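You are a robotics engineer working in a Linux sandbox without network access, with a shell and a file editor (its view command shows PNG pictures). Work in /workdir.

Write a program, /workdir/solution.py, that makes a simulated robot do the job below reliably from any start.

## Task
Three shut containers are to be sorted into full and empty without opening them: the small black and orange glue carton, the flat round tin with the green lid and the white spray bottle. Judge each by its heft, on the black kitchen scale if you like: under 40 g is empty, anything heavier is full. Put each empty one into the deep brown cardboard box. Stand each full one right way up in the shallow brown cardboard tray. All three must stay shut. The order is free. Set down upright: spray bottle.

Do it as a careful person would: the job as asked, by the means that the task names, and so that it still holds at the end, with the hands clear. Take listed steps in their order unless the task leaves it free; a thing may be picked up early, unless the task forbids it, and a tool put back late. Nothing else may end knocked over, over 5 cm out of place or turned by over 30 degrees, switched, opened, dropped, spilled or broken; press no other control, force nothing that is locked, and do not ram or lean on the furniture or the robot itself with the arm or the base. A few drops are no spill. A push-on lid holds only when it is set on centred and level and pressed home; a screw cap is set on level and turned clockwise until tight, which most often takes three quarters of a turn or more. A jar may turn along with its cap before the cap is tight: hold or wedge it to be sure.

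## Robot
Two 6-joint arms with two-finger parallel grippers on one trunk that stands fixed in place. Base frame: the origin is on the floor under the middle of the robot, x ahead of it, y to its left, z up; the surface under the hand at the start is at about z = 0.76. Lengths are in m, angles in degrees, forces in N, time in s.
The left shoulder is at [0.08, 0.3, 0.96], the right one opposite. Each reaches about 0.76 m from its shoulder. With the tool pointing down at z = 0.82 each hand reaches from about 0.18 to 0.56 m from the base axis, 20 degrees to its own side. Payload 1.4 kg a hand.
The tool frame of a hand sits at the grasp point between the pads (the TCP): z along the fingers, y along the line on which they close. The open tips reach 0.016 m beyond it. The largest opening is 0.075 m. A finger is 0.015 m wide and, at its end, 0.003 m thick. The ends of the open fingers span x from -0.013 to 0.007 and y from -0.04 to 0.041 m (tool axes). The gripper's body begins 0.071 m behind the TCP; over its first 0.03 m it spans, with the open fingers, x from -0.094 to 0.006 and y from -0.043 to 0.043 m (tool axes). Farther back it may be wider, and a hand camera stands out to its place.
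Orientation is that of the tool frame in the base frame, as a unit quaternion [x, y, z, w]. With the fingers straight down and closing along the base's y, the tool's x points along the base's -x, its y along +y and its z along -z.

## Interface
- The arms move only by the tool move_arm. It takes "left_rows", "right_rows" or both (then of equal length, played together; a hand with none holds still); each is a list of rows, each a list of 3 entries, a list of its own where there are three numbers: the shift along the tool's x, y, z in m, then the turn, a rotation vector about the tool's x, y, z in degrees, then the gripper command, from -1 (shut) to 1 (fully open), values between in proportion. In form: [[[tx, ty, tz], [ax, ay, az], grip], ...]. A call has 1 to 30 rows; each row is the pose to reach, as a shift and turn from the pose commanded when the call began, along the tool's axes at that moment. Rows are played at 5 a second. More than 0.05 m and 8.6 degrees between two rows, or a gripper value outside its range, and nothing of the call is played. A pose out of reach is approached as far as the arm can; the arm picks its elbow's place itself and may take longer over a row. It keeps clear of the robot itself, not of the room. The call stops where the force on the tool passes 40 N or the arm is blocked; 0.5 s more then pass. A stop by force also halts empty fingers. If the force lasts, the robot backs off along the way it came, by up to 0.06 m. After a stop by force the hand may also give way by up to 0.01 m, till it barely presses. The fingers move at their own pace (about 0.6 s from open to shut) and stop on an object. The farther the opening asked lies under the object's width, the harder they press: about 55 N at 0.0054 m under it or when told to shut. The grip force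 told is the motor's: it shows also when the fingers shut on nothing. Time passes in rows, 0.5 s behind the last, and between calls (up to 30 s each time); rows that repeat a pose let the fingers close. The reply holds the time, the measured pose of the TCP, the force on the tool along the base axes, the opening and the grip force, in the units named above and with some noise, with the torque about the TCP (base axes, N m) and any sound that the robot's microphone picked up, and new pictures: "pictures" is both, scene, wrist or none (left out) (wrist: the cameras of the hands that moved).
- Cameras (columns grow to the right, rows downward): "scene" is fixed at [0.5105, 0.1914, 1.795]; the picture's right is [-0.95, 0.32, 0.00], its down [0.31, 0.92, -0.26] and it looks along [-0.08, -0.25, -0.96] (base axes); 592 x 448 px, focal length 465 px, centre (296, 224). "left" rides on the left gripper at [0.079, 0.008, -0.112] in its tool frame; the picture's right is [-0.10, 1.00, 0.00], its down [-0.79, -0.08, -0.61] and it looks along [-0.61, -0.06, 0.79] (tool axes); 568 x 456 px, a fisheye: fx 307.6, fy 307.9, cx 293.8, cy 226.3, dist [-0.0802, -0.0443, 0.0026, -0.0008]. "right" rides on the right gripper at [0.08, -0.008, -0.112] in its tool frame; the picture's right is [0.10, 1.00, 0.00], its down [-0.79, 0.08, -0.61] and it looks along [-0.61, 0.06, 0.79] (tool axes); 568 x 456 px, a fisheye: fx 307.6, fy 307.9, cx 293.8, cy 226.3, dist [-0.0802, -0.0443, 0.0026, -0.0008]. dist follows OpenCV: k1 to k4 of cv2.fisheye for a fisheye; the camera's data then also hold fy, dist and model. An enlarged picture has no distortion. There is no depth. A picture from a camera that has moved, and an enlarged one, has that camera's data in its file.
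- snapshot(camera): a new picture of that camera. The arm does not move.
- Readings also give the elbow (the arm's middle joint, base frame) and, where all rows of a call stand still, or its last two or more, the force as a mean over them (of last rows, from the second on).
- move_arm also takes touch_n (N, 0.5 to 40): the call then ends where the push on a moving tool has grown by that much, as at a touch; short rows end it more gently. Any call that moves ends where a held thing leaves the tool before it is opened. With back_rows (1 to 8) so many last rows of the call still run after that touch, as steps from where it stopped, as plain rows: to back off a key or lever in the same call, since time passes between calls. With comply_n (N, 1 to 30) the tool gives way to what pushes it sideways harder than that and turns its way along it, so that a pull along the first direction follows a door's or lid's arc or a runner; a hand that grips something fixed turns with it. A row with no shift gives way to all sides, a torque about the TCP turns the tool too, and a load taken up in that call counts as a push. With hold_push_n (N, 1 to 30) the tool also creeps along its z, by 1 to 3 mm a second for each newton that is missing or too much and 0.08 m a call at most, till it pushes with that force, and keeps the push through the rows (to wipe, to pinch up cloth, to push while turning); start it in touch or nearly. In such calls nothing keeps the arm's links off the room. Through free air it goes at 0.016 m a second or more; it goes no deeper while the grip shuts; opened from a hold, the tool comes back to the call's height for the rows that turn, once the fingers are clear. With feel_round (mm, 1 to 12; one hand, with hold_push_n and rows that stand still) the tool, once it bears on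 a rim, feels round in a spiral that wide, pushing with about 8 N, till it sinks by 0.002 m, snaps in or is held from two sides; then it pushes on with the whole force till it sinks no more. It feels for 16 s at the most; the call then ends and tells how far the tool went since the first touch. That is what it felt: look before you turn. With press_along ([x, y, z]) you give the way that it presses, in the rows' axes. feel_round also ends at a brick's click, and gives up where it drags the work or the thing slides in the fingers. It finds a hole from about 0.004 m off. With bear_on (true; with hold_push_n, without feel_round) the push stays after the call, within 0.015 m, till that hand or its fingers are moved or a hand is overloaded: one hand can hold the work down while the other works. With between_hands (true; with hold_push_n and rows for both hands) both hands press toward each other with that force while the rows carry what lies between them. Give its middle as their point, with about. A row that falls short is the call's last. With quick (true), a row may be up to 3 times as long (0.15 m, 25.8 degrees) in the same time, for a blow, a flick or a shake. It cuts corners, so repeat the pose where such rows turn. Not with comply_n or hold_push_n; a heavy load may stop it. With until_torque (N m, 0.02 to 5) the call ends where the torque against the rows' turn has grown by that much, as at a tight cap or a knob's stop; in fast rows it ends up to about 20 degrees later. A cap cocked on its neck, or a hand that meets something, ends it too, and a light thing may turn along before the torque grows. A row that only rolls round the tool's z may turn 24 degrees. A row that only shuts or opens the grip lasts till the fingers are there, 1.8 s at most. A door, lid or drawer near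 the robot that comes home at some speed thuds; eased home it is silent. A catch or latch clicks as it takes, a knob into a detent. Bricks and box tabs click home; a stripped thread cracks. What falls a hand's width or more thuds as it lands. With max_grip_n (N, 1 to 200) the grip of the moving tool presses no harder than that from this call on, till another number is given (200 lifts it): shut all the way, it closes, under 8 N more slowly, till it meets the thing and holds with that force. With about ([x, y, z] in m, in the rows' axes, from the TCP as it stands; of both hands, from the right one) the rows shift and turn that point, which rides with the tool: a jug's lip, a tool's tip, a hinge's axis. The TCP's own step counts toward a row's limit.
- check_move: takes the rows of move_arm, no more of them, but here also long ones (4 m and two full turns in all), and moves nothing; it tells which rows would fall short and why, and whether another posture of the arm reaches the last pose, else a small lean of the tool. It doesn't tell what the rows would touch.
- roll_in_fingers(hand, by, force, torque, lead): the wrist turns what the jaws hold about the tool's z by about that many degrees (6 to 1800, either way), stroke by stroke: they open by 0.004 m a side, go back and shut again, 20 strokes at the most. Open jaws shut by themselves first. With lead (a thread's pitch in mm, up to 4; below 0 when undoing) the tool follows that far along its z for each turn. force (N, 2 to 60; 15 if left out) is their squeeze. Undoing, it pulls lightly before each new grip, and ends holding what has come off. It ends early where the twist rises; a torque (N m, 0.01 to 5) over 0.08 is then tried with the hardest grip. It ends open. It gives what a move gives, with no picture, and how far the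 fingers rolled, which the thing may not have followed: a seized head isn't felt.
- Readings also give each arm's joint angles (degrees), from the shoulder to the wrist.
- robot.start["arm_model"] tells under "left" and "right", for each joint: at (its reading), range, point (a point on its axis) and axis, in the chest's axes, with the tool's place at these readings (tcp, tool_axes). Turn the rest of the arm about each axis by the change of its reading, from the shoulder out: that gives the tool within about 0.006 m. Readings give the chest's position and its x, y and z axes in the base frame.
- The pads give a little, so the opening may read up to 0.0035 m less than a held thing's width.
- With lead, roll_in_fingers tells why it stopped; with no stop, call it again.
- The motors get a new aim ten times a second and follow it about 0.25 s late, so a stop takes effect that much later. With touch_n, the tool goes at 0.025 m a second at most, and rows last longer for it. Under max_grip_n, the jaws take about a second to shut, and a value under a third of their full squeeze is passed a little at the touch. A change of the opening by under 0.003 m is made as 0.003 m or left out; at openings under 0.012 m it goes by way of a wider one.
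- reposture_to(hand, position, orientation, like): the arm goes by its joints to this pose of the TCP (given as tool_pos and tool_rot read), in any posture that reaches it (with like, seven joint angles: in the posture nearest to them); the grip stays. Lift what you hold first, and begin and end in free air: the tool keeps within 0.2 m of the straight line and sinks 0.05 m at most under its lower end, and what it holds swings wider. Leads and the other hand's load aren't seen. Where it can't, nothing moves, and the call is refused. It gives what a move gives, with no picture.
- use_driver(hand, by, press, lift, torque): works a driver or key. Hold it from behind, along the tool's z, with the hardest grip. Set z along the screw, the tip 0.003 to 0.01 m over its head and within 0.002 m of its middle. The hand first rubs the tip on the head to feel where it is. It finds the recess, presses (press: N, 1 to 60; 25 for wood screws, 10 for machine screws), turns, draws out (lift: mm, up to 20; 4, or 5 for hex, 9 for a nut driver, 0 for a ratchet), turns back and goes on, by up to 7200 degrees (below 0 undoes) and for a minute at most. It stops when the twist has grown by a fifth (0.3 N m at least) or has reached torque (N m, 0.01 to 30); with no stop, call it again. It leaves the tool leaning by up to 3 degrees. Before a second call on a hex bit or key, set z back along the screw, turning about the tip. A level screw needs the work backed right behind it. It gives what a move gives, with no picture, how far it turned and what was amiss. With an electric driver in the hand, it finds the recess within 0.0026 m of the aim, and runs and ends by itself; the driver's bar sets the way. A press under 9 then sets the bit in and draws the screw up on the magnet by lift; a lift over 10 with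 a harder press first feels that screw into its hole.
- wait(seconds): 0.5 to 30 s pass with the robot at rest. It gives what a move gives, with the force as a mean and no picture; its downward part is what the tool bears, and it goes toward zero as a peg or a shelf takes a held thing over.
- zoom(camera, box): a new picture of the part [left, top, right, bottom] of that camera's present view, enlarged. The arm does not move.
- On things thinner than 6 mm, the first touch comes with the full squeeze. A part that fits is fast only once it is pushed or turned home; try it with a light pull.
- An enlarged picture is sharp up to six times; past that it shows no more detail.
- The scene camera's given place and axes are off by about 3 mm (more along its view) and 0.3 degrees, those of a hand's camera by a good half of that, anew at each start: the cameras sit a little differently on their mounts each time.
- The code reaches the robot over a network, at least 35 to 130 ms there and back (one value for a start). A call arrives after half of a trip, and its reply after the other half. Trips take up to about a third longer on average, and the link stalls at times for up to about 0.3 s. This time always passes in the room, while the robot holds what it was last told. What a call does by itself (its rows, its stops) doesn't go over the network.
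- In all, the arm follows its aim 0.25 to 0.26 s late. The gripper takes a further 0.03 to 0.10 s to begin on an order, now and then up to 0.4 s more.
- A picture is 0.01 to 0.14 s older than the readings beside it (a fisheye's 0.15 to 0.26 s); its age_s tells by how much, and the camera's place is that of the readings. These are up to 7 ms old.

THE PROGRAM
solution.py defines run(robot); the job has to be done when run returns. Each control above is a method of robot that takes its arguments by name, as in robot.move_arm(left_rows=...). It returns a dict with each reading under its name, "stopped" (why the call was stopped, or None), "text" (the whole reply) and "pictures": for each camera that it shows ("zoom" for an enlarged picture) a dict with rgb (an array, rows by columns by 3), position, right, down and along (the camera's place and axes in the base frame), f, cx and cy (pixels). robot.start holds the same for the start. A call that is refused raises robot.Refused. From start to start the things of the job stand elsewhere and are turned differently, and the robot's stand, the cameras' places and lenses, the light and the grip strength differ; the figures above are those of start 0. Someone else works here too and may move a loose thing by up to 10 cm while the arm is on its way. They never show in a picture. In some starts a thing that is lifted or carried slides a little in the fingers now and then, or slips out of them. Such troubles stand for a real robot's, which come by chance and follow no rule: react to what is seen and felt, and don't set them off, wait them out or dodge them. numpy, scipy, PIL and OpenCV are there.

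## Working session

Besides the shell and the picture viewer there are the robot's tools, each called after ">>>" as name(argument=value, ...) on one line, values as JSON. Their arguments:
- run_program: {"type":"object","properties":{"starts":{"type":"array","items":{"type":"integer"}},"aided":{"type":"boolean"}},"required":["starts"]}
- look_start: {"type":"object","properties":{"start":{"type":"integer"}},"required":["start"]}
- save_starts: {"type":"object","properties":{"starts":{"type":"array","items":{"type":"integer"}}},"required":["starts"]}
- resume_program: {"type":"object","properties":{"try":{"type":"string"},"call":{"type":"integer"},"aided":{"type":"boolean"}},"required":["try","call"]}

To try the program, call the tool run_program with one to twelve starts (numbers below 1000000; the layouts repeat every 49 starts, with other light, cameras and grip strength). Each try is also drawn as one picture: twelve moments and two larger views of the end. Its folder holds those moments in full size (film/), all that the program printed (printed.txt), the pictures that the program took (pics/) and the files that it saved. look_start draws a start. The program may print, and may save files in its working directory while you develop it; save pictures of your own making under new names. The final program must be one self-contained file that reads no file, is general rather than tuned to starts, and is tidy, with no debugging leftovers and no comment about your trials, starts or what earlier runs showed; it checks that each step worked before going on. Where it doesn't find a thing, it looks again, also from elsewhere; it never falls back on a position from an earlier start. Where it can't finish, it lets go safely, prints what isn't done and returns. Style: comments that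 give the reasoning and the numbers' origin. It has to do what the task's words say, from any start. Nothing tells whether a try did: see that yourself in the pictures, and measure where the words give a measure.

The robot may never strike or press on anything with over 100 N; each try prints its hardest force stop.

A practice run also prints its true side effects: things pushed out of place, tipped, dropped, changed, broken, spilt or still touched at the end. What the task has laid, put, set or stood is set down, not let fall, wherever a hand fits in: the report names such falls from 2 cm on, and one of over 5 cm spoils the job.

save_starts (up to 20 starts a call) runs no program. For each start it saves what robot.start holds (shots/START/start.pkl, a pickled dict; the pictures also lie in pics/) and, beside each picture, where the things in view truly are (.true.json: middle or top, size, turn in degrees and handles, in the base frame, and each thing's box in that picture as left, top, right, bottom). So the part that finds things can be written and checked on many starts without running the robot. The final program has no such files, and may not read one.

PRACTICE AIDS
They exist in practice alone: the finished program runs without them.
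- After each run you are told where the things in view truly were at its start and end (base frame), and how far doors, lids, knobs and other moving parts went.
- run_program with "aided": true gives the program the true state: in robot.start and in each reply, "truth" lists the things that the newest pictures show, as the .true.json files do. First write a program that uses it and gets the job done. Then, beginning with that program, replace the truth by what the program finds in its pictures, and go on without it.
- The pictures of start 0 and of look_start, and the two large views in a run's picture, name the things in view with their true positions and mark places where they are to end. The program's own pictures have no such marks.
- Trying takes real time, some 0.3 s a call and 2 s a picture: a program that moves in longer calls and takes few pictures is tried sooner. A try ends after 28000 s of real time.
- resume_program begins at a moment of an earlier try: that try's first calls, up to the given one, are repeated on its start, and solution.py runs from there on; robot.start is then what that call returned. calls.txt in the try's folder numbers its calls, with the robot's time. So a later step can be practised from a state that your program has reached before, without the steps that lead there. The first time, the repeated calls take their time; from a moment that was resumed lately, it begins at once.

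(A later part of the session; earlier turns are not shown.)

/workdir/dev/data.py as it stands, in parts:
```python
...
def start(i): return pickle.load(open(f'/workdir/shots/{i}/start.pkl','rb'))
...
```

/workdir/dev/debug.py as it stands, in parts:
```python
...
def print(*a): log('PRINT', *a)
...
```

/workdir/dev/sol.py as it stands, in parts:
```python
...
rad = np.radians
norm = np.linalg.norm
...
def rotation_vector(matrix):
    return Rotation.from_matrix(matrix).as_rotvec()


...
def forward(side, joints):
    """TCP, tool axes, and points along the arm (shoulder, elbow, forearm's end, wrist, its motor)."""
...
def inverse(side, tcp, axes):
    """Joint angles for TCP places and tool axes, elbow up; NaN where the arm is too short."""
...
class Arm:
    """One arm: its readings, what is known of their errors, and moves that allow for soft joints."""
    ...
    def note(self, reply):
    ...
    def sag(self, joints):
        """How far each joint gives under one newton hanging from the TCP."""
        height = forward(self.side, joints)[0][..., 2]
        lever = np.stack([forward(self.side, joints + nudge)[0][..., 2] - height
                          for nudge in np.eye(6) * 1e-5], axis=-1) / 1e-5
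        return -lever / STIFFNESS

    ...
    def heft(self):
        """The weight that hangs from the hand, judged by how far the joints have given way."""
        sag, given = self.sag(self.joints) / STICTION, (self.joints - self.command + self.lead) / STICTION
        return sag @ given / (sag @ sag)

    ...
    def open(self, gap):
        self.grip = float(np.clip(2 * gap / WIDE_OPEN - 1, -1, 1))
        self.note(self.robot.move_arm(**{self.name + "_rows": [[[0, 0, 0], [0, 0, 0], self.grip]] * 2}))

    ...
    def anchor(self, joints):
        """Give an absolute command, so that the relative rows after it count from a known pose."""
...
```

>>> resume_program(try="015_start0", call=78)

```text
start 0: the program ran to its end; ended at 181 s after 29 calls; force stops 0; side effects: spray is still touched; picture: runs/019_start0/film.png
truly, at the start (base frame, m): glue box middle [0.405, -0.13, 0.773], turned 92.0 degrees; packing box middle [0.53, -0.27, 0.802], turned 90.0 degrees; needle tin middle [0.6, -0.1, 0.768], turned 90.0 degrees; carton lid top [0.587, 0.18, 0.764], turned -89.0 degrees; spray bottle middle [0.623, 0.0, 0.895], turned 180.0 degrees; glue box flap middle [0.407, -0.18, 0.777], turned to 90.0 degrees (shut 90.0, open 0.0); box lid middle [0.587, 0.18, 0.772], turned -89.0 degrees; kitchen scale middle [0.53, -0.52, 0.769], turned -90.0 degrees; kitchen scale tare button middle [0.444, -0.575, 0.779], slid to -0.0 (shut 0.0, open 0.002); tin lid middle [0.6, -0.1, 0.774], turned 90.0 degrees; mixing cup middle [0.7, 0.25, 0.781], turned 90.0 degrees; slotted base middle [0.72, -0.36, 0.763], turned 94.0 degrees; glue cap middle [0.77, 0.306, 0.771], turned -144.0 degrees; spray bottle trigger middle [0.659, 0.0, 0.985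], turned to -0.0 degrees (shut 0.0, open 20.0); napkin holder middle [0.765, -0.125, 0.797], turned 93.0 degrees; napkin holder middle [0.765, 0.125, 0.797], turned 88.0 degrees
truly, at the end (base frame, m): glue box middle [0.541, -0.523, 0.791], turned 0.0 degrees; packing box middle [0.601, -0.279, 0.802], turned 90.0 degrees; needle tin middle [0.6, -0.1, 0.768], turned 90.0 degrees; carton lid top [0.587, 0.18, 0.764], turned -89.0 degrees; spray bottle middle [0.623, 0.001, 0.895], turned -178.0 degrees; spray bottle trigger middle [0.66, 0.002, 0.985], turned to -0.0 degrees (shut 0.0, open 20.0); tin lid middle [0.6, -0.1, 0.774], turned 90.0 degrees; napkin holder middle [0.778, 0.0, 0.797], turned 86.0 degrees; napkin holder middle [0.765, 0.125, 0.797], turned 88.0 degrees; napkin holder middle [0.765, -0.125, 0.797], turned 93.0 degrees; box lid middle [0.587, 0.18, 0.772], turned -89.0 degrees; napkin holder middle [0.842, -0.127, 0.797], turned 89.0 degrees; napkin holder middle [0.885, -0.021, 0.798], turned 84.0 degrees; napkin holder middle [0.865, 0.107, 0.798], turned 86.0 degrees; mixing cup middle [0.7, 0.25, 0.781], turned 90.0 degrees; paper sheet middle [0.959, 0.023, 0.76], its own corners [[1.068, -0.183, 0.76], [1.054, 0.229, 0.76], [0.819, 0.221, 0.76], [0.87, -0.174, 0.76]], 100% lying open
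truly, parts that move: glue box flap turns from 90 (shut) to 0 (open) degrees: 90 at the start, 90 to 90 on the way, 90 at the end; kitchen scale tare button slides from 0 (shut) to 2 (open) mm: -0 at the start, -0 to -0 on the way, -0 at the end; spray bottle trigger turns from 0 (shut) to 20 (open) degrees: -0 at the start, -0 to -0 on the way, -0 at the end
[ 35.4  43.4  69.2  -2.3 125.7  12.6]
4.0 4 up 0.0 lag 43 7.0 [-1.6 -1.4 -4. ] z2 [-1.0, 0.6, -4.3] dt1.4 
4.5 2 up 0.0 lag 48 7.9 [-1.8 -1.5 -4.6] z2 [0.3, -0.4, -4.6] dt0.6 
5.0 2 up 0.0 lag 53 8.8 [-1.9 -1.8 -5.1] z2 [-3.5, 2.5, -5.0] dt0.6 
5.5 2 up 0.0 lag 59 9.6 [-2.2 -2.  -5.5] z2 [-2.9, 1.8, -6.9] dt0.6 
6.0 2 up 0.0 lag 64 10.5 [-2.4 -1.9 -6.2] z3 [-2.3, 0.6, -6.2] dt0.6 
6.5 2 up 0.0 lag 69 11.4 [-2.6 -2.1 -6.7] z3 [-2.5, 0.9, -7.4] dt0.6 
7.0 2 up 0.0 lag 75 12.3 [-2.7 -2.4 -7.2] z3 [2.1, -2.0, -6.2] dt0.6 
7.5 2 up 0.0 lag 80 13.2 [-3.1 -2.3 -7.9] z3 [-0.6, 0.8, -8.3] dt0.6 
8.0 2 up 0.0 lag 86 14.1 [-3.3 -2.5 -8.4] z3 [-1.4, 0.5, -7.3] dt0.7 
8.5 2 up 0.0 lag 90 14.7 [-3.5 -2.6 -8.7] z4 [2.6, -1.6, -6.7] dt0.6 
9.0 2 up 0.0 lag 95 15.5 [-3.7 -2.8 -9. ] z5 [1.9, -1.5, -7.4] dt0.6 
0 6 up 0.0 lag 1 0.2 [ 0.2 -0.3  0.1] z0 [2.4, -1.5, 2.1] dt0.6 
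7.5 7 up 0.03 lag 91 14.4 [-4.1 -2.3 -8.1] z22 [-3.2, 2.3, -9.8] dt0.6 
7.5 9 up 0.03 lag 91 14.3 [-4.1 -2.1 -8.3] z22 [-3.1, 2.0, -9.4] dt0.6 
7.5 2 up 0.05 lag 93 14.6 [-4.3 -2.4 -8.1] z39 [3.6, -3.0, -8.3] dt0.6 
7.5 5 up 0.01 lag 81 14.2 [-3.5 -1.2 -9.7] z12 [2.5, -2.8, -4.8] dt0.6 
7.5 3 up -0.005 lag 75 13.1 [-2.9 -1.6 -8.8] z3 [1.7, -2.8, -4.9] dt0.6 
6 3 up 0.0 lag 64 10.6 [-2.5 -1.9 -6.3] z2 [-3.1, 2.2, -6.7] dt0.6 
5 3 up 0.0 lag 53 8.8 [-2.1 -1.6 -5.2] z2 [-2.5, 2.1, -5.9] dt0.6 
0 4 up 0.0 lag 2 0.1 [ 0.1 -0.2  0.1] z1 [5.6, -3.7, 1.2] dt0.6 
9 8 up 0.03 lag 101 15.4 [-4.7 -2.7 -8.1] z28 [0.0, 0.3, -10.2] dt0.6 
9 9 up 0.03 lag 101 15.3 [-4.7 -2.6 -8.2] z29 [0.5, -1.1, -10.9] dt0.6 
9 2 up 0.05 lag 104 15.9 [-4.8 -2.7 -8.5] z45 [-0.6, -0.1, -10.4] dt0.7 
7.5 5 up 0.01 lag 88 14.7 [-3.3 -2.7 -8.7] z5 [4.0, -3.8, -6.6] dt0.6 
7.5 3 up -0.005 lag 75 12.9 [-2.7 -2.1 -8.2] z3 [5.4, -4.1, -5.1] dt0.6 
6 3 up 0.0 lag 64 10.5 [-2.3 -2.2 -6.1] z3 [-0.5, 1.0, -6.1] dt0.6 
5 3 up 0.0 lag 53 8.7 [-1.9 -1.9 -4.9] z2 [-0.6, 1.5, -6.5] dt0.6 
0 4 up 0.0 lag 1 0.2 [ 0.1 -0.1 -0.2] z0 [-2.3, 0.8, -0.1] dt0.6
```

```bash
cd /workdir && cat > dev/e2.py <<'EOF'

np.set_printoptions(precision=1,suppress=True,linewidth=200)
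def run(robot):
    H='left'
    a=Arm(robot,H); a.grip=-1.0
    q0=a.joints.copy(); T=[robot.start['time_s']]; print(np.degrees(q0), a.tcp*1000)
    p,R,_=forward(a.side,q0); q=inverse(a.side,p+[0,0,.015],R); a.command=q-6*a.sag(q)
    def cmd(load,n,hold=1,up=0.015,**kw):
        p,R,_=forward(a.side,q0); q=inverse(a.side,p+[0,0,up],R); q=q-load*a.sag(q)
        o,fr,_=forward(a.side,a.command)
        st=list(np.linspace(a.command,q,n+1)[1:])+[q]*hold
        t,ax,_=forward(a.side,np.array(st))
        rows=[[s.tolist(),np.degrees(r).tolist(),-1] for s,r in zip((t-o)@fr,rotation_vector(fr.T@ax))]
        rep=robot.move_arm(**{H+'_rows':rows},**kw); a.note(rep); a.command=q
        print(load,len(rows),'up',up,'lag %.0f %.1f'%(norm(t[-1]-a.tcp)*1000,np.degrees(norm(rotation_vector(ax[-1]@a.axes.T)))),np.degrees(a.joints),'z%.0f'%((a.tcp[2]-p[2])*1000),rep[H+'_contact_force'],'dt%.1f'%(rep['time_s']-T[0]-.2*len(rows)),(rep['stopped'] or '')[11:50])
        T[0]=rep['time_s']
        if rep['stopped']: print(rep['text'])
        return rep['stopped']
    for L in (6.5,7,7.5,8,8.5,9):
        if cmd(L,1,0): break
    for k in range(3):
        a.note(robot.wait(seconds=.5)); print(np.degrees(a.joints))
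EOF
cat dev/sol.py dev/e2.py > solution.py
```

```text
(no output)
```

>>> resume_program(try="015_start0", call=83)

```text
start 0: the program ran to its end; ended at 158 s after 6 calls; force stops 0; side effects: spray is still touched; picture: runs/020_start0/film.png
truly, at the start (base frame, m): glue box middle [0.405, -0.13, 0.773], turned 92.0 degrees; packing box middle [0.53, -0.27, 0.802], turned 90.0 degrees; needle tin middle [0.6, -0.1, 0.768], turned 90.0 degrees; carton lid top [0.587, 0.18, 0.764], turned -89.0 degrees; spray bottle middle [0.623, 0.0, 0.895], turned 180.0 degrees; glue box flap middle [0.407, -0.18, 0.777], turned to 90.0 degrees (shut 90.0, open 0.0); box lid middle [0.587, 0.18, 0.772], turned -89.0 degrees; kitchen scale middle [0.53, -0.52, 0.769], turned -90.0 degrees; kitchen scale tare button middle [0.444, -0.575, 0.779], slid to -0.0 (shut 0.0, open 0.002); tin lid middle [0.6, -0.1, 0.774], turned 90.0 degrees; mixing cup middle [0.7, 0.25, 0.781], turned 90.0 degrees; slotted base middle [0.72, -0.36, 0.763], turned 94.0 degrees; glue cap middle [0.77, 0.306, 0.771], turned -144.0 degrees; spray bottle trigger middle [0.659, 0.0, 0.985], turned to -0.0 degrees (shut 0.0, open 20.0); napkin holder middle [0.765, -0.125, 0.797], turned 93.0 degrees; napkin holder middle [0.765, 0.125, 0.797], turned 88.0 degrees
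truly, at the end (base frame, m): glue box middle [0.541, -0.523, 0.791], turned 0.0 degrees; packing box middle [0.601, -0.279, 0.802], turned 90.0 degrees; carton lid top [0.587, 0.18, 0.764], turned -89.0 degrees; spray bottle middle [0.614, 0.004, 0.896], turned -179.0 degrees; napkin holder middle [0.778, 0.0, 0.797], turned 86.0 degrees; napkin holder middle [0.765, 0.125, 0.797], turned 88.0 degrees; napkin holder middle [0.765, -0.125, 0.797], turned 93.0 degrees; box lid middle [0.587, 0.18, 0.772], turned -89.0 degrees; napkin holder middle [0.842, -0.127, 0.797], turned 89.0 degrees; napkin holder middle [0.885, -0.021, 0.798], turned 84.0 degrees; napkin holder middle [0.865, 0.107, 0.798], turned 86.0 degrees; mixing cup middle [0.7, 0.25, 0.781], turned 90.0 degrees; glue cap middle [0.77, 0.306, 0.771], turned -144.0 degrees; paper sheet middle [0.959, 0.023, 0.76], its own corners [[1.068, -0.183, 0.76], [1.054, 0.229, 0.76], [0.819, 0.221, 0.76], [0.87, -0.174, 0.76]], 100% lying open; bottle cap middle [0.95, -0.141, 0.768], turned 90.0 degrees; glue tube middle [0.807, 0.325, 0.766], turned -144.0 degrees
truly, parts that move: glue box flap turns from 90 (shut) to 0 (open) degrees: 90 at the start, 90 to 90 on the way, 90 at the end; kitchen scale tare button slides from 0 (shut) to 2 (open) mm: -0 at the start, -0 to -0 on the way, -0 at the end; spray bottle trigger turns from 0 (shut) to 20 (open) degrees: -0 at the start, -0 to -0 on the way, -0 at the end
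[ 35.4  43.3  66.2   3.5 125.3  13. ] [ 627.6    5.  1003.1]
6.5 1 up 0.015 lag 84 11.6 [ 35.3  43.1  66.5   3.2 125.2  12.8] z1 [0.0, 0.1, -10.4] dt0.6 
7 1 up 0.015 lag 84 11.4 [ 35.4  43.   66.1   2.5 125.6  12.7] z7 [0.8, -0.3, -10.1] dt0.6 
7.5 1 up 0.015 lag 100 14.5 [ 35.4  43.4  66.1   4.3 125.   12.8] z-3 [-0.9, 0.0, 0.9] dt1.1 row 1 (left hand): the arm was blocked;
time_s: 154.6
left_tool_pos: [0.6261, 0.0048, 0.9997]
left_tool_rot: [-0.004, 0.816, 0.018, 0.578]
left_contact_force: [-0.9, 0.0, 0.9]
left_torque: [-0.09, 0.3, -0.07]
left_finger_gap: 0.0238
left_gripper_force: 54.9
left_joint angles: [35.4, 43.4, 0.0, 66.2, 4.3, 125.0, 12.8]
left_elbow: [0.2241, 0.1829, 1.1519]
right_tool_pos: [0.2048, -0.5066, 1.3123]
right_tool_rot: [0.379, 0.725, -0.265, 0.51]
right_contact_force: [0.1, -0.7, 0.4]
right_torque: [0.0, -0.02, 0.0]
right_finger_gap: 0.0749
right_gripper_force: 0.1
right_joint angles: [-54.9, -19.7, 0.0, 59.4, 70.2, 90.2, 0.2]
right_elbow: [0.0199, -0.243, 1.2089]
left joints allow a turn about the tool's z of: [130.0, -100.0]
chest position: [0.0, 0.0001, 0.96]
chest axes: [[1.0, 0.0, 0.0001], [0.0, 1.0, 0.0], [-0.0001, 0.0, 1.0]]
stops so far: 1
stopped in row 1 (left hand): the arm was blocked; the commanded pose is now the measured one
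[ 35.4  43.4  66.2   4.2 124.9  12.7]
[ 35.4  43.4  66.2   4.2 124.9  12.7]
[ 35.4  43.4  66.2   4.2 124.9  12.7]
```

```bash
cd /workdir && cat > dev/e1.py <<'EOF'

np.set_printoptions(precision=1,suppress=True,linewidth=200)
def run(robot):
    H='right'
    a=Arm(robot,H); a.grip=-1.0
    q0=a.joints.copy(); a.anchor(q0); print(np.degrees(q0))
    def cmd(q,tag,hold=1,step=0.02,say=False,**kw):
        o,fr,_=forward(a.side,a.command); p=forward(a.side,q0)[0]
        n=1+int(max(norm(forward(a.side,q)[0]-o)/step,abs(q-a.command).sum()/.1))
        st=list(np.linspace(a.command,q,n+1)[1:])+[q]*hold
        t,ax,_=forward(a.side,np.array(st))
        rows=[[s.tolist(),np.degrees(r).tolist(),-1] for s,r in zip((t-o)@fr,rotation_vector(fr.T@ax))]
        rep=robot.move_arm(**{H+'_rows':rows},**kw); a.note(rep); a.command=q
        s=f"{tag} lag {norm(t[-1]-a.tcp)*1000:.0f} {np.degrees(norm(rotation_vector(ax[-1]@a.axes.T))):.1f} {np.degrees(q-a.joints)} z{(a.tcp[2]-p[2])*1000:.0f} {rep[H+'_contact_force']} {(rep['stopped'] or '')[11:50]}"
        if rep['stopped']: a.anchor(q0)
        return rep['stopped'],s
    def ramp(f,xs,tag):
        last=''
        for x in xs:
            st,s=cmd(f(x),f'{tag} {x:.2f}')
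            if st: break
            last=s
        print(last); 
        if st: print('   ',s)
        else: cmd(q0,'')
    sag=a.sag(q0)
    ramp(lambda L:q0-L*sag,[4.5]*8,'hold')
    ramp(lambda L:q0-L*sag,np.arange(4,7,.25),'up')
    ramp(lambda L:q0+L*sag,np.arange(3,12,.5),'down')
    p,R,_=forward(a.side,q0)
    ramp(lambda d:inverse(a.side,p-[0,0,d],R),np.arange(.03,.12,.01),'shiftdown')
    ramp(lambda d:q0+rad([0,0,0,d,0,0]),np.arange(4,16,1.),'J4down')
    ramp(lambda d:q0+rad([0,0,0,-d,0,0]),np.arange(4,12,1.),'J4up')
EOF
cat dev/sol.py dev/e1.py > solution.py
```

```text
(no output)
```

>>> resume_program(try="015_start4", call=157)

```text
start 4: the program ran to its end; ended at 387 s after 61 calls; force stops 0; side effects: spray is still touched; picture: runs/021_start4/film.png
truly, at the start (base frame, m): glue box middle [0.409, -0.004, 0.773], turned 97.0 degrees; packing box middle [0.581, -0.171, 0.802], turned 6.0 degrees; carton lid top [0.505, 0.235, 0.764], turned 104.0 degrees; spray bottle middle [0.682, 0.09, 0.895], turned 78.0 degrees; kitchen scale middle [0.53, -0.47, 0.769], turned -90.0 degrees; kitchen scale tare button middle [0.444, -0.525, 0.779], slid to -0.0 (shut 0.0, open 0.002); glue box flap middle [0.416, -0.054, 0.777], turned to 90.0 degrees (shut 90.0, open 0.0); tin lid middle [0.6, -0.05, 0.774], turned 90.0 degrees; slotted base middle [0.72, -0.31, 0.763], turned 94.0 degrees; box lid middle [0.505, 0.235, 0.772], turned 104.0 degrees; engraved panel middle [0.758, -0.473, 0.761], turned 96.0 degrees; napkin holder middle [0.765, -0.075, 0.797], turned 93.0 degrees
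truly, at the end (base frame, m): glue box middle [0.493, -0.021, 0.773], turned 65.0 degrees; packing box middle [0.581, -0.171, 0.802], turned 6.0 degrees; carton lid top [0.505, 0.235, 0.764], turned 104.0 degrees; spray bottle middle [0.687, 0.096, 0.895], turned 58.0 degrees; spray bottle trigger middle [0.668, 0.065, 0.986], turned to -0.0 degrees (shut 0.0, open 20.0); napkin holder middle [0.778, 0.05, 0.797], turned 86.0 degrees; napkin holder middle [0.765, 0.175, 0.797], turned 88.0 degrees; napkin holder middle [0.765, -0.075, 0.797], turned 93.0 degrees; napkin holder middle [0.865, 0.157, 0.798], turned 86.0 degrees; tin lid middle [0.518, 0.183, 0.778], turned 104.0 degrees; napkin holder middle [0.885, 0.029, 0.798], turned 84.0 degrees; mixing cup middle [0.7, 0.3, 0.781], turned 90.0 degrees; napkin holder middle [0.842, -0.077, 0.797], turned 89.0 degrees; box lid middle [0.505, 0.235, 0.772], turned 104.0 degrees; glue box flap middle [0.472, -0.067, 0.777], turned to 90.0 degrees (shut 90.0, open 0.0); paper sheet middle [0.959, 0.073, 0.76], its own corners [[1.068, -0.133, 0.76], [1.054, 0.279, 0.76], [0.819, 0.271, 0.76], [0.87, -0.124, 0.76]], 100% lying open
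truly, parts that move: kitchen scale tare button slides from 0 (shut) to 2 (open) mm: -0 at the start, -0 to -0 on the way, -0 at the end; glue box flap turns from 90 (shut) to 0 (open) degrees: 90 at the start, 90 to 90 on the way, 90 at the end; spray bottle trigger turns from 0 (shut) to 20 (open) degrees: -0 at the start, -0 to -0 on the way, -0 at the end
[ 25.9  65.9  37.5 -12.7  58.7  -3.1]
hold 4.50 lag 59 9.0 [ 0.  -2.  -1.6 -5.2 -0.1 -0.2] z3 [-2.3, -1.3, -4.2] 
up 5.00 lag 66 9.9 [ 0.  -2.2 -2.  -5.7 -0.2  0. ] z4 [6.3, 2.5, -3.1] 
    up 5.25 lag 72 10.8 [ 0.  -2.6 -1.9 -6.2 -0.1 -0.2] z1 [0.7, 0.4, -0.9] row 2 (right hand): the arm was blocked
down 7.50 lag 98 15.2 [-0.   4.   1.5  9.8 -0.3 -0.2] z-4 [6.5, 3.2, 9.1] 
    down 8.00 lag 109 16.9 [-0.   4.5  1.7 10.7 -0.3  0.1] z0 [-0.3, 0.2, 0.1] row 2 (right hand): the arm was blocked
shiftdown 0.11 lag 105 11.8 [-0.1  5.   2.6  5.9  1.8 -5. ] z-5 [-2.7, -1.4, 10.4] 
J4down 15.00 lag 54 11.3 [ 0.   1.4  1.   7.8 -0.6  2. ] z-2 [6.9, 3.4, 2.6] 
J4up 11.00 lag 41 8.7 [ 0.  -0.2 -1.8 -6.3  0.3 -1. ] z1 [-7.5, -3.8, -0.9]
```

```bash
cd /workdir && cat > dev/e1.py <<'EOF'

np.set_printoptions(precision=1,suppress=True,linewidth=200)
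def run(robot):
    H='right'
    a=Arm(robot,H); a.grip=-1.0
    q0=a.joints.copy(); a.anchor(q0); print(np.degrees(q0)); T=[robot.wait(seconds=.5)['time_s']]
    p,R,_=forward(a.side,q0)
    def Q(load,up=0): q=inverse(a.side,p+[0,0,up],R); return q-load*a.sag(q)
    def rep_(rep,q,tag):
        a.note(rep); a.command=q; t,ax,_=forward(a.side,q)
        print(f"{tag} lag {norm(t-a.tcp)*1000:.0f} {np.degrees(norm(rotation_vector(ax@a.axes.T))):.1f} {np.degrees(q-a.joints)} z{(a.tcp[2]-p[2])*1000:.0f} {rep[H+'_contact_force']} dt {rep['time_s']-T[0]:.1f} {(rep['stopped'] or '')[11:50]}")
        if rep['stopped']: a.anchor(q0)
        T[0]=robot.wait(seconds=.5)['time_s']
        return rep['stopped']
    def cmd(qs,tag,hold=1,step=0.02,**kw):
        o,fr,_=forward(a.side,a.command); st=[]; last=a.command
        for q in qs:
            n=1+int(max(norm(forward(a.side,q)[0]-forward(a.side,last)[0])/step,abs(q-last).sum()/.1))
            st+=list(np.linspace(last,q,n+1)[1:])+[q]*hold; last=q
        t,ax,_=forward(a.side,np.array(st))
        rows=[[s.tolist(),np.degrees(r).tolist(),-1] for s,r in zip((t-o)@fr,rotation_vector(fr.T@ax))]
        return rep_(robot.move_arm(**{H+'_rows':rows},**kw),q,f'{tag} n{len(rows)}')
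    def repo(q,tag):
        t,ax,_=forward(a.side,q)
        return rep_(robot.reposture_to(hand=H,position=t.tolist(),orientation=Rotation.from_matrix(ax).as_quat().tolist(),like=np.insert(np.degrees(q),2,0).tolist()),q,tag)
    for kw in ({'touch_n':40},{'until_torque':5},{'quick':True},{'comply_n':30}):
        if not cmd([Q(7.5,.03)],str(kw),**kw): cmd([Q(7.5,0),q0],'down',**kw); a.anchor(q0)
    cmd([Q(7.5,.03),Q(3,0)],'hop',hold=8); cmd([q0],'down')
    cmd([Q(4.5)],'pre')
    if not repo(Q(7.5,.03),'repo'): repo(Q(7.5,.04),'repo2') or repo(Q(7.5,.0),'repo3') or cmd([q0],'down')
EOF
cat dev/sol.py dev/e1.py > solution.py
```

```text
(no output)
```

>>> resume_program(try="015_start4", call=157)

```text
start 4: the program ran to its end; ended at 369 s after 30 calls; force stops 0; side effects: spray is still touched; picture: runs/022_start4/film.png
truly, at the start (base frame, m): glue box middle [0.409, -0.004, 0.773], turned 97.0 degrees; packing box middle [0.581, -0.171, 0.802], turned 6.0 degrees; carton lid top [0.505, 0.235, 0.764], turned 104.0 degrees; spray bottle middle [0.682, 0.09, 0.895], turned 78.0 degrees; kitchen scale middle [0.53, -0.47, 0.769], turned -90.0 degrees; kitchen scale tare button middle [0.444, -0.525, 0.779], slid to -0.0 (shut 0.0, open 0.002); glue box flap middle [0.416, -0.054, 0.777], turned to 90.0 degrees (shut 90.0, open 0.0); tin lid middle [0.6, -0.05, 0.774], turned 90.0 degrees; slotted base middle [0.72, -0.31, 0.763], turned 94.0 degrees; box lid middle [0.505, 0.235, 0.772], turned 104.0 degrees; engraved panel middle [0.758, -0.473, 0.761], turned 96.0 degrees; napkin holder middle [0.765, -0.075, 0.797], turned 93.0 degrees
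truly, at the end (base frame, m): glue box middle [0.493, -0.021, 0.773], turned 65.0 degrees; packing box middle [0.581, -0.171, 0.802], turned 6.0 degrees; carton lid top [0.505, 0.235, 0.764], turned 104.0 degrees; spray bottle middle [0.686, 0.091, 0.895], turned 58.0 degrees; spray bottle trigger middle [0.668, 0.061, 0.986], turned to -0.0 degrees (shut 0.0, open 20.0); napkin holder middle [0.778, 0.05, 0.797], turned 86.0 degrees; napkin holder middle [0.765, 0.175, 0.797], turned 88.0 degrees; napkin holder middle [0.765, -0.075, 0.797], turned 93.0 degrees; napkin holder middle [0.865, 0.157, 0.798], turned 86.0 degrees; tin lid middle [0.518, 0.183, 0.778], turned 104.0 degrees; napkin holder middle [0.885, 0.029, 0.798], turned 84.0 degrees; mixing cup middle [0.7, 0.3, 0.781], turned 90.0 degrees; napkin holder middle [0.842, -0.077, 0.797], turned 89.0 degrees; box lid middle [0.505, 0.235, 0.772], turned 104.0 degrees; glue box flap middle [0.472, -0.067, 0.777], turned to 90.0 degrees (shut 90.0, open 0.0); paper sheet middle [0.959, 0.073, 0.76], its own corners [[1.068, -0.133, 0.76], [1.054, 0.279, 0.76], [0.819, 0.271, 0.76], [0.87, -0.124, 0.76]], 100% lying open
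truly, parts that move: kitchen scale tare button slides from 0 (shut) to 2 (open) mm: -0 at the start, -0 to -0 on the way, -0 at the end; glue box flap turns from 90 (shut) to 0 (open) degrees: 90 at the start, 90 to 90 on the way, 90 at the end; spray bottle trigger turns from 0 (shut) to 20 (open) degrees: -0 at the start, -0 to -0 on the way, -0 at the end
[ 25.9  65.9  37.5 -12.7  58.7  -3.1]
{'touch_n': 40} n8 lag 131 20.3 [  0.   -4.1  -4.  -12.4  -0.7   0.4] z3 [1.1, 0.0, -0.3] dt 6.7 row 8 (right hand): the arm was blocked
{'until_torque': 5} n8 lag 101 15.5 [ 0.1 -2.5 -4.6 -8.5 -0.3  0.1] z33 [-16.3, -7.8, -10.1] dt 2.3 
down n12 lag 2 0.3 [-0.  -0.6  1.  -0.5 -0.3  0.1] z-0 [1.6, 1.1, -0.5] dt 3.1 
{'quick': True} n8 lag 132 19.2 [ 0.  -3.4 -6.6 -9.3 -0.7  0.3] z2 [-7.8, -3.7, -4.1] dt 3.6 row 8 (right hand): the arm was blocked
{'comply_n': 30} n8 lag 131 21.1 [  0.1  -4.6  -2.3 -14.4  -0.5   0.5] z2 [2.5, 1.4, -0.4] dt 2.8 row 8 (right hand): the arm was blocked
hop n28 lag 41 6.2 [ 0.1 -1.6 -0.9 -3.5  0.1 -0.2] z0 [8.4, 4.1, -1.8] dt 6.2 
down n4 lag 2 0.2 [ 0.1 -0.2  0.1  0.1  0.1 -0.2] z-2 [4.5, 1.3, 0.5] dt 1.4 
pre n5 lag 61 9.2 [ 0.1 -2.3 -1.6 -5.2 -0.1 -0.2] z1 [4.5, 1.4, -3.8] dt 1.7 
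repo lag 87 13.8 [ 0.2 -2.9 -2.2 -8.8 -0.  -0. ] z46 [-4.0, -1.1, -7.8] dt 1.0 
repo2 lag 101 15.4 [ 0.1 -3.3 -3.  -8.9 -0.1 -0.2] z42 [-7.9, -3.8, -8.5] dt 0.9 
repo3 lag 119 17.2 [  0.1  -5.8  -0.9 -10.4  -0.2  -0.1] z-15 [22.0, 11.4, -7.8] dt 1.0 
down n7 lag 3 0.3 [ 0.1 -0.5  0.5  0.1 -0.1 -0.1] z-2 [-8.3, -5.1, -2.3] dt 2.0
```

```bash
cd /workdir && python3 - <<'EOF'
s=open('dev/e1.py').read()
i=s.index("    for kw in")
s=s[:i]+'''    kw={'until_torque':5}
    for L,u in ((4.5,0),(5.5,0),(6.5,0),(7.5,0),(7.5,.015),(7.5,.03),(7.5,.03),(7.5,.031),(9,.03),(7.5,.02),(7.5,.01),(7.5,0),(7.5,-.01),(6,0),(3,0),(0,0)):
        try: cmd([Q(L,u)],f'{L} {u}',hold=2,step=.008,**kw)
        except robot.Refused as e: print(e)
'''
open('dev/e1.py','w').write(s)
EOF
cat dev/sol.py dev/e1.py > solution.py
```

```text
(no output)
```

>>> resume_program(try="015_start4", call=157)

```text
start 4: the program ran to its end; ended at 410 s after 46 calls; force stops 0; side effects: spray is still touched; picture: runs/023_start4/film.png
truly, at the start (base frame, m): glue box middle [0.409, -0.004, 0.773], turned 97.0 degrees; packing box middle [0.581, -0.171, 0.802], turned 6.0 degrees; carton lid top [0.505, 0.235, 0.764], turned 104.0 degrees; spray bottle middle [0.682, 0.09, 0.895], turned 78.0 degrees; kitchen scale middle [0.53, -0.47, 0.769], turned -90.0 degrees; kitchen scale tare button middle [0.444, -0.525, 0.779], slid to -0.0 (shut 0.0, open 0.002); glue box flap middle [0.416, -0.054, 0.777], turned to 90.0 degrees (shut 90.0, open 0.0); tin lid middle [0.6, -0.05, 0.774], turned 90.0 degrees; slotted base middle [0.72, -0.31, 0.763], turned 94.0 degrees; box lid middle [0.505, 0.235, 0.772], turned 104.0 degrees; engraved panel middle [0.758, -0.473, 0.761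], turned 96.0 degrees; napkin holder middle [0.765, -0.075, 0.797], turned 93.0 degrees
truly, at the end (base frame, m): glue box middle [0.493, -0.021, 0.773], turned 65.0 degrees; packing box middle [0.581, -0.171, 0.802], turned 6.0 degrees; carton lid top [0.505, 0.235, 0.764], turned 104.0 degrees; spray bottle middle [0.683, 0.093, 0.895], turned 59.0 degrees; spray bottle trigger middle [0.664, 0.062, 0.985], turned to -0.0 degrees (shut 0.0, open 20.0); napkin holder middle [0.778, 0.05, 0.797], turned 86.0 degrees; napkin holder middle [0.765, 0.175, 0.797], turned 88.0 degrees; napkin holder middle [0.765, -0.075, 0.797], turned 93.0 degrees; napkin holder middle [0.865, 0.157, 0.798], turned 86.0 degrees; tin lid middle [0.518, 0.183, 0.778], turned 104.0 degrees; napkin holder middle [0.885, 0.029, 0.798], turned 84.0 degrees; mixing cup middle [0.7, 0.3, 0.781], turned 90.0 degrees; napkin holder middle [0.842, -0.077, 0.797], turned 89.0 degrees; box lid middle [0.505, 0.235, 0.772], turned 104.0 degrees; glue box flap middle [0.472, -0.067, 0.777], turned to 90.0 degrees (shut 90.0, open 0.0); paper sheet middle [0.959, 0.073, 0.76], its own corners [[1.068, -0.133, 0.76], [1.054, 0.279, 0.76], [0.819, 0.271, 0.76], [0.87, -0.124, 0.76]], 100% lying open
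truly, parts that move: kitchen scale tare button slides from 0 (shut) to 2 (open) mm: -0 at the start, -0 to -0 on the way, -0 at the end; glue box flap turns from 90 (shut) to 0 (open) degrees: 90 at the start, 90 to 90 on the way, 90 at the end; spray bottle trigger turns from 0 (shut) to 20 (open) degrees: -0 at the start, -0 to -0 on the way, -0 at the end
[ 25.9  65.9  37.5 -12.7  58.7  -3.1]
4.5 0 n10 lag 59 9.0 [ 0.1 -2.1 -1.5 -5.3 -0.1 -0.2] z3 [-3.4, -0.8, -5.0] dt 2.6 
5.5 0 n4 lag 72 10.9 [ 0.  -2.5 -2.1 -6.3 -0.2 -0.1] z4 [8.2, 3.5, -3.6] dt 1.5 
6.5 0 n4 lag 89 13.4 [ 0.1 -3.1 -2.6 -7.6 -0.1 -0.1] z1 [1.6, 1.0, 0.4] dt 2.0 row 4 (right hand): the arm was blocked
7.5 0 n15 lag 103 15.4 [ 0.1 -3.5 -3.4 -8.4 -0.3 -0.2] z1 [1.8, 1.3, 0.9] dt 4.2 row 15 (right hand): the arm was blocke
7.5 0.015 n17 lag 117 17.5 [  0.   -4.6  -2.3 -10.6  -0.4   0.2] z2 [2.7, 0.4, 0.4] dt 4.5 row 17 (right hand): the arm was blocke
7.5 0.03 n19 lag 131 19.8 [  0.1  -4.4  -3.8 -11.7  -0.6   0.3] z3 [2.5, 0.0, 0.3] dt 5.0 row 19 (right hand): the arm was blocke
7.5 0.03 n19 lag 131 20.4 [  0.1  -4.4  -3.4 -12.8  -0.5   0.5] z2 [1.4, -0.4, -0.9] dt 4.9 row 19 (right hand): the arm was blocke
7.5 0.031 n19 lag 133 20.4 [  0.1  -4.5  -3.8 -12.3  -0.6   0.4] z1 [3.6, 1.9, 1.0] dt 5.0 row 19 (right hand): the arm was blocke
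9 0.03 n22 lag 153 24.2 [  0.1  -4.8  -4.7 -14.8  -0.3   0.1] z1 [1.9, 0.2, -2.1] dt 5.6 row 22 (right hand): the arm was blocke
7.5 0.02 n18 lag 125 20.4 [ -0.   -4.4  -2.  -14.2  -0.6   0.4] z-1 [2.6, 0.7, 0.2] dt 4.7 row 18 (right hand): the arm was blocke
7.5 0.01 n17 lag 117 18.0 [ -0.   -4.2  -2.5 -11.4  -0.3   0.2] z-3 [4.2, 2.3, 1.6] dt 4.5 row 17 (right hand): the arm was blocke
7.5 0 n15 lag 108 16.3 [-0.  -3.9 -2.9 -9.3 -0.1 -0.3] z-4 [2.9, 1.0, 0.0] dt 4.1 row 15 (right hand): the arm was blocke
7.5 -0.01 n14 lag 99 15.7 [  0.   -3.6  -1.7 -10.3   0.   -0.2] z-5 [1.6, 0.3, -0.2] dt 4.0 row 14 (right hand): the arm was blocke
6 0 n13 lag 88 12.8 [-0.  -3.1 -2.7 -7.1  0.1  0.1] z-5 [0.7, -0.4, 0.0] dt 3.7 row 13 (right hand): the arm was blocke
3 0 n8 lag 44 6.4 [ 0.  -1.5 -1.5 -3.4  0.2  0.2] z-3 [-3.6, -1.4, -4.1] dt 2.3 
0 0 n8 lag 5 0.3 [ 0.1 -0.3 -0.3  0.3  0.3  0. ] z-4 [5.0, 3.4, 1.3] dt 2.3
```

```bash
cd /workdir && python3 - <<'EOF'
s=open('dev/e1.py').read()
i=s.index("    kw={")
s=s[:i].replace("T[0]=robot.wait(seconds=.5)['time_s']\n        return","w=robot.wait(seconds=.5); T[0]=w['time_s']; a.note(w); print('      then z%.0f'%((a.tcp[2]-p[2])*1000),'heft %.1f'%a.heft(),[l for l in (rep['text']+w['text']).split(chr(10)) if 'ound' in l or 'heard' in l])\n        return")+'''    for L,u in ((4.5,0),(6,0),(7,0),(7.5,.005),(7.5,.015),(7.5,.015),(7.5,.025),(7.5,.025),(7.5,.035),(7.5,.035),(7.5,.025),(7.5,.015),(7.5,0),(6,0),(3,0)):
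        repo(Q(L,u),f'{L} {u}')
'''
open('dev/e1.py','w').write(s)
EOF
cat dev/sol.py dev/e1.py > solution.py
```

```text
(no output)
```

>>> resume_program(try="015_start4", call=157)

```text
start 4: the program ran to its end; ended at 350 s after 32 calls; force stops 0; side effects: spray is still touched; picture: runs/024_start4/film.png
truly, at the start (base frame, m): glue box middle [0.409, -0.004, 0.773], turned 97.0 degrees; packing box middle [0.581, -0.171, 0.802], turned 6.0 degrees; carton lid top [0.505, 0.235, 0.764], turned 104.0 degrees; spray bottle middle [0.682, 0.09, 0.895], turned 78.0 degrees; kitchen scale middle [0.53, -0.47, 0.769], turned -90.0 degrees; kitchen scale tare button middle [0.444, -0.525, 0.779], slid to -0.0 (shut 0.0, open 0.002); glue box flap middle [0.416, -0.054, 0.777], turned to 90.0 degrees (shut 90.0, open 0.0); tin lid middle [0.6, -0.05, 0.774], turned 90.0 degrees; slotted base middle [0.72, -0.31, 0.763], turned 94.0 degrees; box lid middle [0.505, 0.235, 0.772], turned 104.0 degrees; engraved panel middle [0.758, -0.473, 0.761], turned 96.0 degrees; napkin holder middle [0.765, -0.075, 0.797], turned 93.0 degrees
truly, at the end (base frame, m): glue box middle [0.493, -0.021, 0.773], turned 65.0 degrees; packing box middle [0.581, -0.171, 0.802], turned 6.0 degrees; carton lid top [0.505, 0.235, 0.764], turned 104.0 degrees; spray bottle middle [0.689, 0.096, 0.895], turned 58.0 degrees; spray bottle trigger middle [0.669, 0.065, 0.985], turned to -0.0 degrees (shut 0.0, open 20.0); napkin holder middle [0.778, 0.05, 0.797], turned 86.0 degrees; napkin holder middle [0.765, 0.175, 0.797], turned 88.0 degrees; napkin holder middle [0.765, -0.075, 0.797], turned 93.0 degrees; napkin holder middle [0.865,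 0.157, 0.798], turned 86.0 degrees; tin lid middle [0.518, 0.183, 0.778], turned 104.0 degrees; napkin holder middle [0.885, 0.029, 0.798], turned 84.0 degrees; mixing cup middle [0.7, 0.3, 0.781], turned 90.0 degrees; napkin holder middle [0.842, -0.077, 0.797], turned 89.0 degrees; box lid middle [0.505, 0.235, 0.772], turned 104.0 degrees; glue box flap middle [0.472, -0.067, 0.777], turned to 90.0 degrees (shut 90.0, open 0.0); paper sheet middle [0.959, 0.073, 0.76], its own corners [[1.068, -0.133, 0.76], [1.054, 0.279, 0.76], [0.819, 0.271, 0.76], [0.87, -0.124, 0.76]], 100% lying open
truly, parts that move: kitchen scale tare button slides from 0 (shut) to 2 (open) mm: -0 at the start, -0 to -0 on the way, -0 at the end; glue box flap turns from 90 (shut) to 0 (open) degrees: 90 at the start, 90 to 90 on the way, 90 at the end; spray bottle trigger turns from 0 (shut) to 20 (open) degrees: -0 at the start, -0 to -0 on the way, -0 at the end
[ 25.9  65.9  37.5 -12.7  58.7  -3.1]
4.5 0 lag 59 9.0 [ 0.  -2.1 -1.4 -5.5 -0.1  0. ] z4 [9.6, 4.4, -3.2] dt 0.8 
      then z3 heft 4.4 []
6 0 lag 79 12.1 [ 0.2 -2.9 -1.7 -7.5 -0.  -0.1] z4 [-1.9, -1.2, -4.7] dt 0.8 
      then z4 heft 5.8 []
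7 0 lag 92 13.8 [ 0.1 -3.3 -2.3 -8.2 -0.  -0. ] z5 [6.2, 1.7, -5.9] dt 0.8 
      then z5 heft 6.6 []
7.5 0.005 lag 102 15.6 [ 0.1 -3.4 -3.  -9.2 -0.1 -0. ] z7 [-19.7, -9.5, -8.8] dt 0.8 
      then z8 heft 7.3 []
7.5 0.015 lag 98 15.1 [ 0.1 -3.4 -2.5 -9.3 -0.  -0. ] z21 [-16.1, -8.9, -9.9] dt 0.8 
      then z22 heft 7.4 []
7.5 0.015 lag 97 15.1 [ 0.1 -3.6 -2.  -9.6 -0.  -0. ] z22 [-4.1, -1.3, -7.7] dt 0.8 
      then z21 heft 7.5 []
7.5 0.025 lag 98 15.2 [ 0.  -3.  -3.2 -9.1 -0.1 -0.1] z31 [-12.2, -6.6, -10.0] dt 0.8 
      then z31 heft 7.3 []
7.5 0.025 lag 98 15.2 [ 0.1 -3.  -3.2 -9.  -0.  -0. ] z31 [-10.0, -5.5, -8.8] dt 0.8 
      then z31 heft 7.3 []
7.5 0.035 lag 100 15.4 [ 0.1 -3.4 -2.7 -9.3 -0.1 -0. ] z38 [-13.6, -7.1, -8.9] dt 0.9 
      then z39 heft 7.6 []
7.5 0.035 lag 99 15.4 [ 0.1 -3.3 -2.7 -9.3 -0.1 -0.1] z39 [-9.2, -5.1, -9.0] dt 0.8 
      then z39 heft 7.4 []
7.5 0.025 lag 120 17.2 [  0.1  -5.9  -0.9 -10.4  -0.   -0.1] z8 [15.3, 7.1, -7.0] dt 0.9 
      then z8 heft 8.2 []
7.5 0.015 lag 111 16.2 [ 0.1 -5.1 -1.3 -9.7  0.  -0.1] z8 [16.3, 7.3, -6.1] dt 0.9 
      then z7 heft 7.8 []
7.5 0 lag 98 14.2 [ 0.1 -4.5 -1.1 -8.6  0.1 -0.2] z6 [18.2, 9.0, -3.5] dt 0.9 
      then z6 heft 6.9 []
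6 0 lag 79 11.1 [ 0.  -3.9 -0.6 -6.5  0.  -0.2] z4 [9.4, 4.6, -3.6] dt 0.8 
      then z5 heft 5.1 []
3 0 lag 39 5.1 [ 0.  -2.4  0.1 -2.6  0.  -0.3] z2 [12.3, 5.3, -1.1] dt 0.9 
      then z3 heft 2.2 []
```

```bash
cd /workdir && cat > dev/e3.py <<'EOF'

np.set_printoptions(precision=1,suppress=True,linewidth=200)
def run(robot):
    H='left'
    a=Arm(robot,H); a.grip=-1.0
    q0=a.joints.copy(); a.anchor(q0); print(np.degrees(q0))
    p,R,_=forward(a.side,q0)
    def Q(load,up=0,y=0): q=inverse(a.side,p+[-y/2,y,up],R); return q-load*a.sag(q)
    def repo(q,tag):
        t,ax,_=forward(a.side,q)
        rep=robot.reposture_to(hand=H,position=t.tolist(),orientation=Rotation.from_matrix(ax).as_quat().tolist(),like=np.insert(np.degrees(q),2,0).tolist())
        a.note(rep); a.command=q
        s=robot.snapshot(camera='scene'); b=[x for x in s['truth'] if x['name']=='spray bottle']
        print(f"{tag} t{rep['time_s']:.1f} {(a.tcp-p)*1000} heft {a.heft():.1f} gap {a.gap*1000:.1f} F{rep[H+'_gripper_force']:.0f}",b and (np.array(b[0]['centre'])*1000,b[0]['foot_top_z']),(rep['stopped'] or '')[:60],[l for l in rep['text'].split(chr(10)) if 'ound' in l or 'heard' in l])
        return rep['stopped']
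    for L,u,y in [(2,0,0),(4,0,0),(6,0,0),(7,0,0),(7.5,.005,0),(7.5,.015,0),(7.5,.025,0),(7.5,.035,0),(7.5,.045,0),(7.5,.055,0)]+[(7.5,.055,y) for y in np.arange(.012,.1,.012)]:
        if repo(Q(L,u,y),f'{L} {u} {y:.3f}'): break
    robot.wait(seconds=1); s=robot.snapshot(camera='scene'); print([x for x in s['truth'] if x['name']=='spray bottle'])
EOF
cat dev/sol.py dev/e3.py > solution.py
```

```text
(no output)
```

>>> resume_program(try="015_start2", call=71, aided=true)

```text
start 2: the program ran to its end; ended at 139 s after 21 calls; force stops 0; side effects: none; picture: runs/025_start2/film.png
truly, at the start (base frame, m): glue box middle [0.41, 0.055, 0.773], turned -84.0 degrees; packing box middle [0.54, -0.284, 0.802], turned -141.0 degrees; needle tin middle [0.6, -0.1, 0.768], turned 90.0 degrees; carton lid top [0.549, 0.191, 0.764], turned 99.0 degrees; spray bottle middle [0.623, 0.0, 0.895], turned 180.0 degrees; glue box flap middle [0.404, 0.105, 0.777], turned to 90.0 degrees (shut 90.0, open 0.0); box lid middle [0.549, 0.191, 0.772], turned 99.0 degrees; kitchen scale middle [0.53, -0.52, 0.769], turned -90.0 degrees; kitchen scale tare button middle [0.444, -0.575, 0.779], slid to -0.0 (shut 0.0, open 0.002); tin lid middle [0.6, -0.1, 0.774], turned 90.0 degrees; mixing cup middle [0.7, 0.25, 0.781], turned 90.0 degrees; slotted base middle [0.72, -0.36, 0.763], turned 94.0 degrees; glue cap middle [0.77, 0.306, 0.771], turned -144.0 degrees; spray bottle trigger middle [0.659, 0.0, 0.985], turned to -0.0 degrees (shut 0.0, open 20.0); napkin holder middle [0.765, 0.125, 0.797], turned 88.0 degrees; napkin holder middle [0.765, -0.125, 0.797], turned 93.0 degrees
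truly, at the end (base frame, m): glue box middle [0.435, 0.151, 0.773], turned -80.0 degrees; packing box middle [0.54, -0.284, 0.802], turned -141.0 degrees; needle tin middle [0.6, -0.1, 0.768], turned 90.0 degrees; carton lid top [0.549, 0.191, 0.764], turned 99.0 degrees; spray bottle middle [0.617, 0.003, 0.895], turned -178.0 degrees; spray bottle trigger middle [0.654, 0.004, 0.985], turned to -0.0 degrees (shut 0.0, open 20.0); tin lid middle [0.6, -0.1, 0.774], turned 90.0 degrees; napkin holder middle [0.778, 0.0, 0.797], turned 86.0 degrees; napkin holder middle [0.765, -0.125, 0.797], turned 93.0 degrees; napkin holder middle [0.765, 0.125, 0.797], turned 88.0 degrees; box lid middle [0.549, 0.191, 0.772], turned 99.0 degrees; napkin holder middle [0.842, -0.127, 0.797], turned 89.0 degrees; napkin holder middle [0.885, -0.021, 0.798], turned 84.0 degrees; napkin holder middle [0.865, 0.107, 0.798], turned 86.0 degrees; mixing cup middle [0.7, 0.25, 0.781], turned 90.0 degrees; glue box flap middle [0.426, 0.201, 0.777], turned to 90.0 degrees (shut 90.0, open 0.0)
truly, parts that move: glue box flap turns from 90 (shut) to 0 (open) degrees: 90 at the start, 90 to 90 on the way, 90 at the end; kitchen scale tare button slides from 0 (shut) to 2 (open) mm: -0 at the start, -0 to -0 on the way, -0 at the end; spray bottle trigger turns from 0 (shut) to 20 (open) degrees: -0 at the start, -0 to -0 on the way, -0 at the end
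[ 36.3  42.2  71.3  -4.7 127.6  13.9]
2 0 0.000 t130.4 [0.2 0.3 1.2] heft 1.9 gap 24.0 F52 (array([622.,   0., 895.]), [0.76, 1.03])  []
4 0 0.000 t131.2 [-0.  -0.2  1.5] heft 3.9 gap 24.0 F52 (array([622.,   0., 895.]), [0.76, 1.03])  []
6 0 0.000 t132.0 [ 0.2 -0.   2.7] heft 5.9 gap 24.0 F52 (array([623.,   0., 895.]), [0.76, 1.03])  []
7 0 0.000 t132.8 [-0.7 -1.2  3.5] heft 6.9 gap 24.0 F52 (array([623.,   0., 895.]), [0.76, 1.03])  []
7.5 0.005 0.000 t133.6 [-0.1 -0.   3.6] heft 6.7 gap 24.0 F51 (array([623.,   0., 895.]), [0.76, 1.03])  []
7.5 0.015 0.000 t134.4 [-0.9  0.7  4.8] heft 7.1 gap 24.0 F52 (array([620.,   2., 896.]), [0.76, 1.032])  []
7.5 0.025 0.000 t135.3 [-0.1  0.2 12.8] heft 7.2 gap 24.0 F53 (array([620.,   1., 904.]), [0.768, 1.04])  []
7.5 0.035 0.000 t136.1 [ 0.2  1.  20.5] heft 7.6 gap 24.0 F52 (array([620.,   2., 906.]), [0.77, 1.043])  []
7.5 0.045 0.000 t136.9 [ 6.5 -3.7 89.6] heft 1.4 gap 0.0 F37 (array([616.,   7., 895.]), [0.759, 1.031]) stopped (left hand): the held thing left the tool; the comma []
[{'name': 'spray bottle', 'centre': [0.617, 0.002, 0.895], 'size': [0.111, 0.058, 0.27], 'yaw': -178.0, 'tilt': 1, 'foot_top_z': [0.76, 1.031]}]
```

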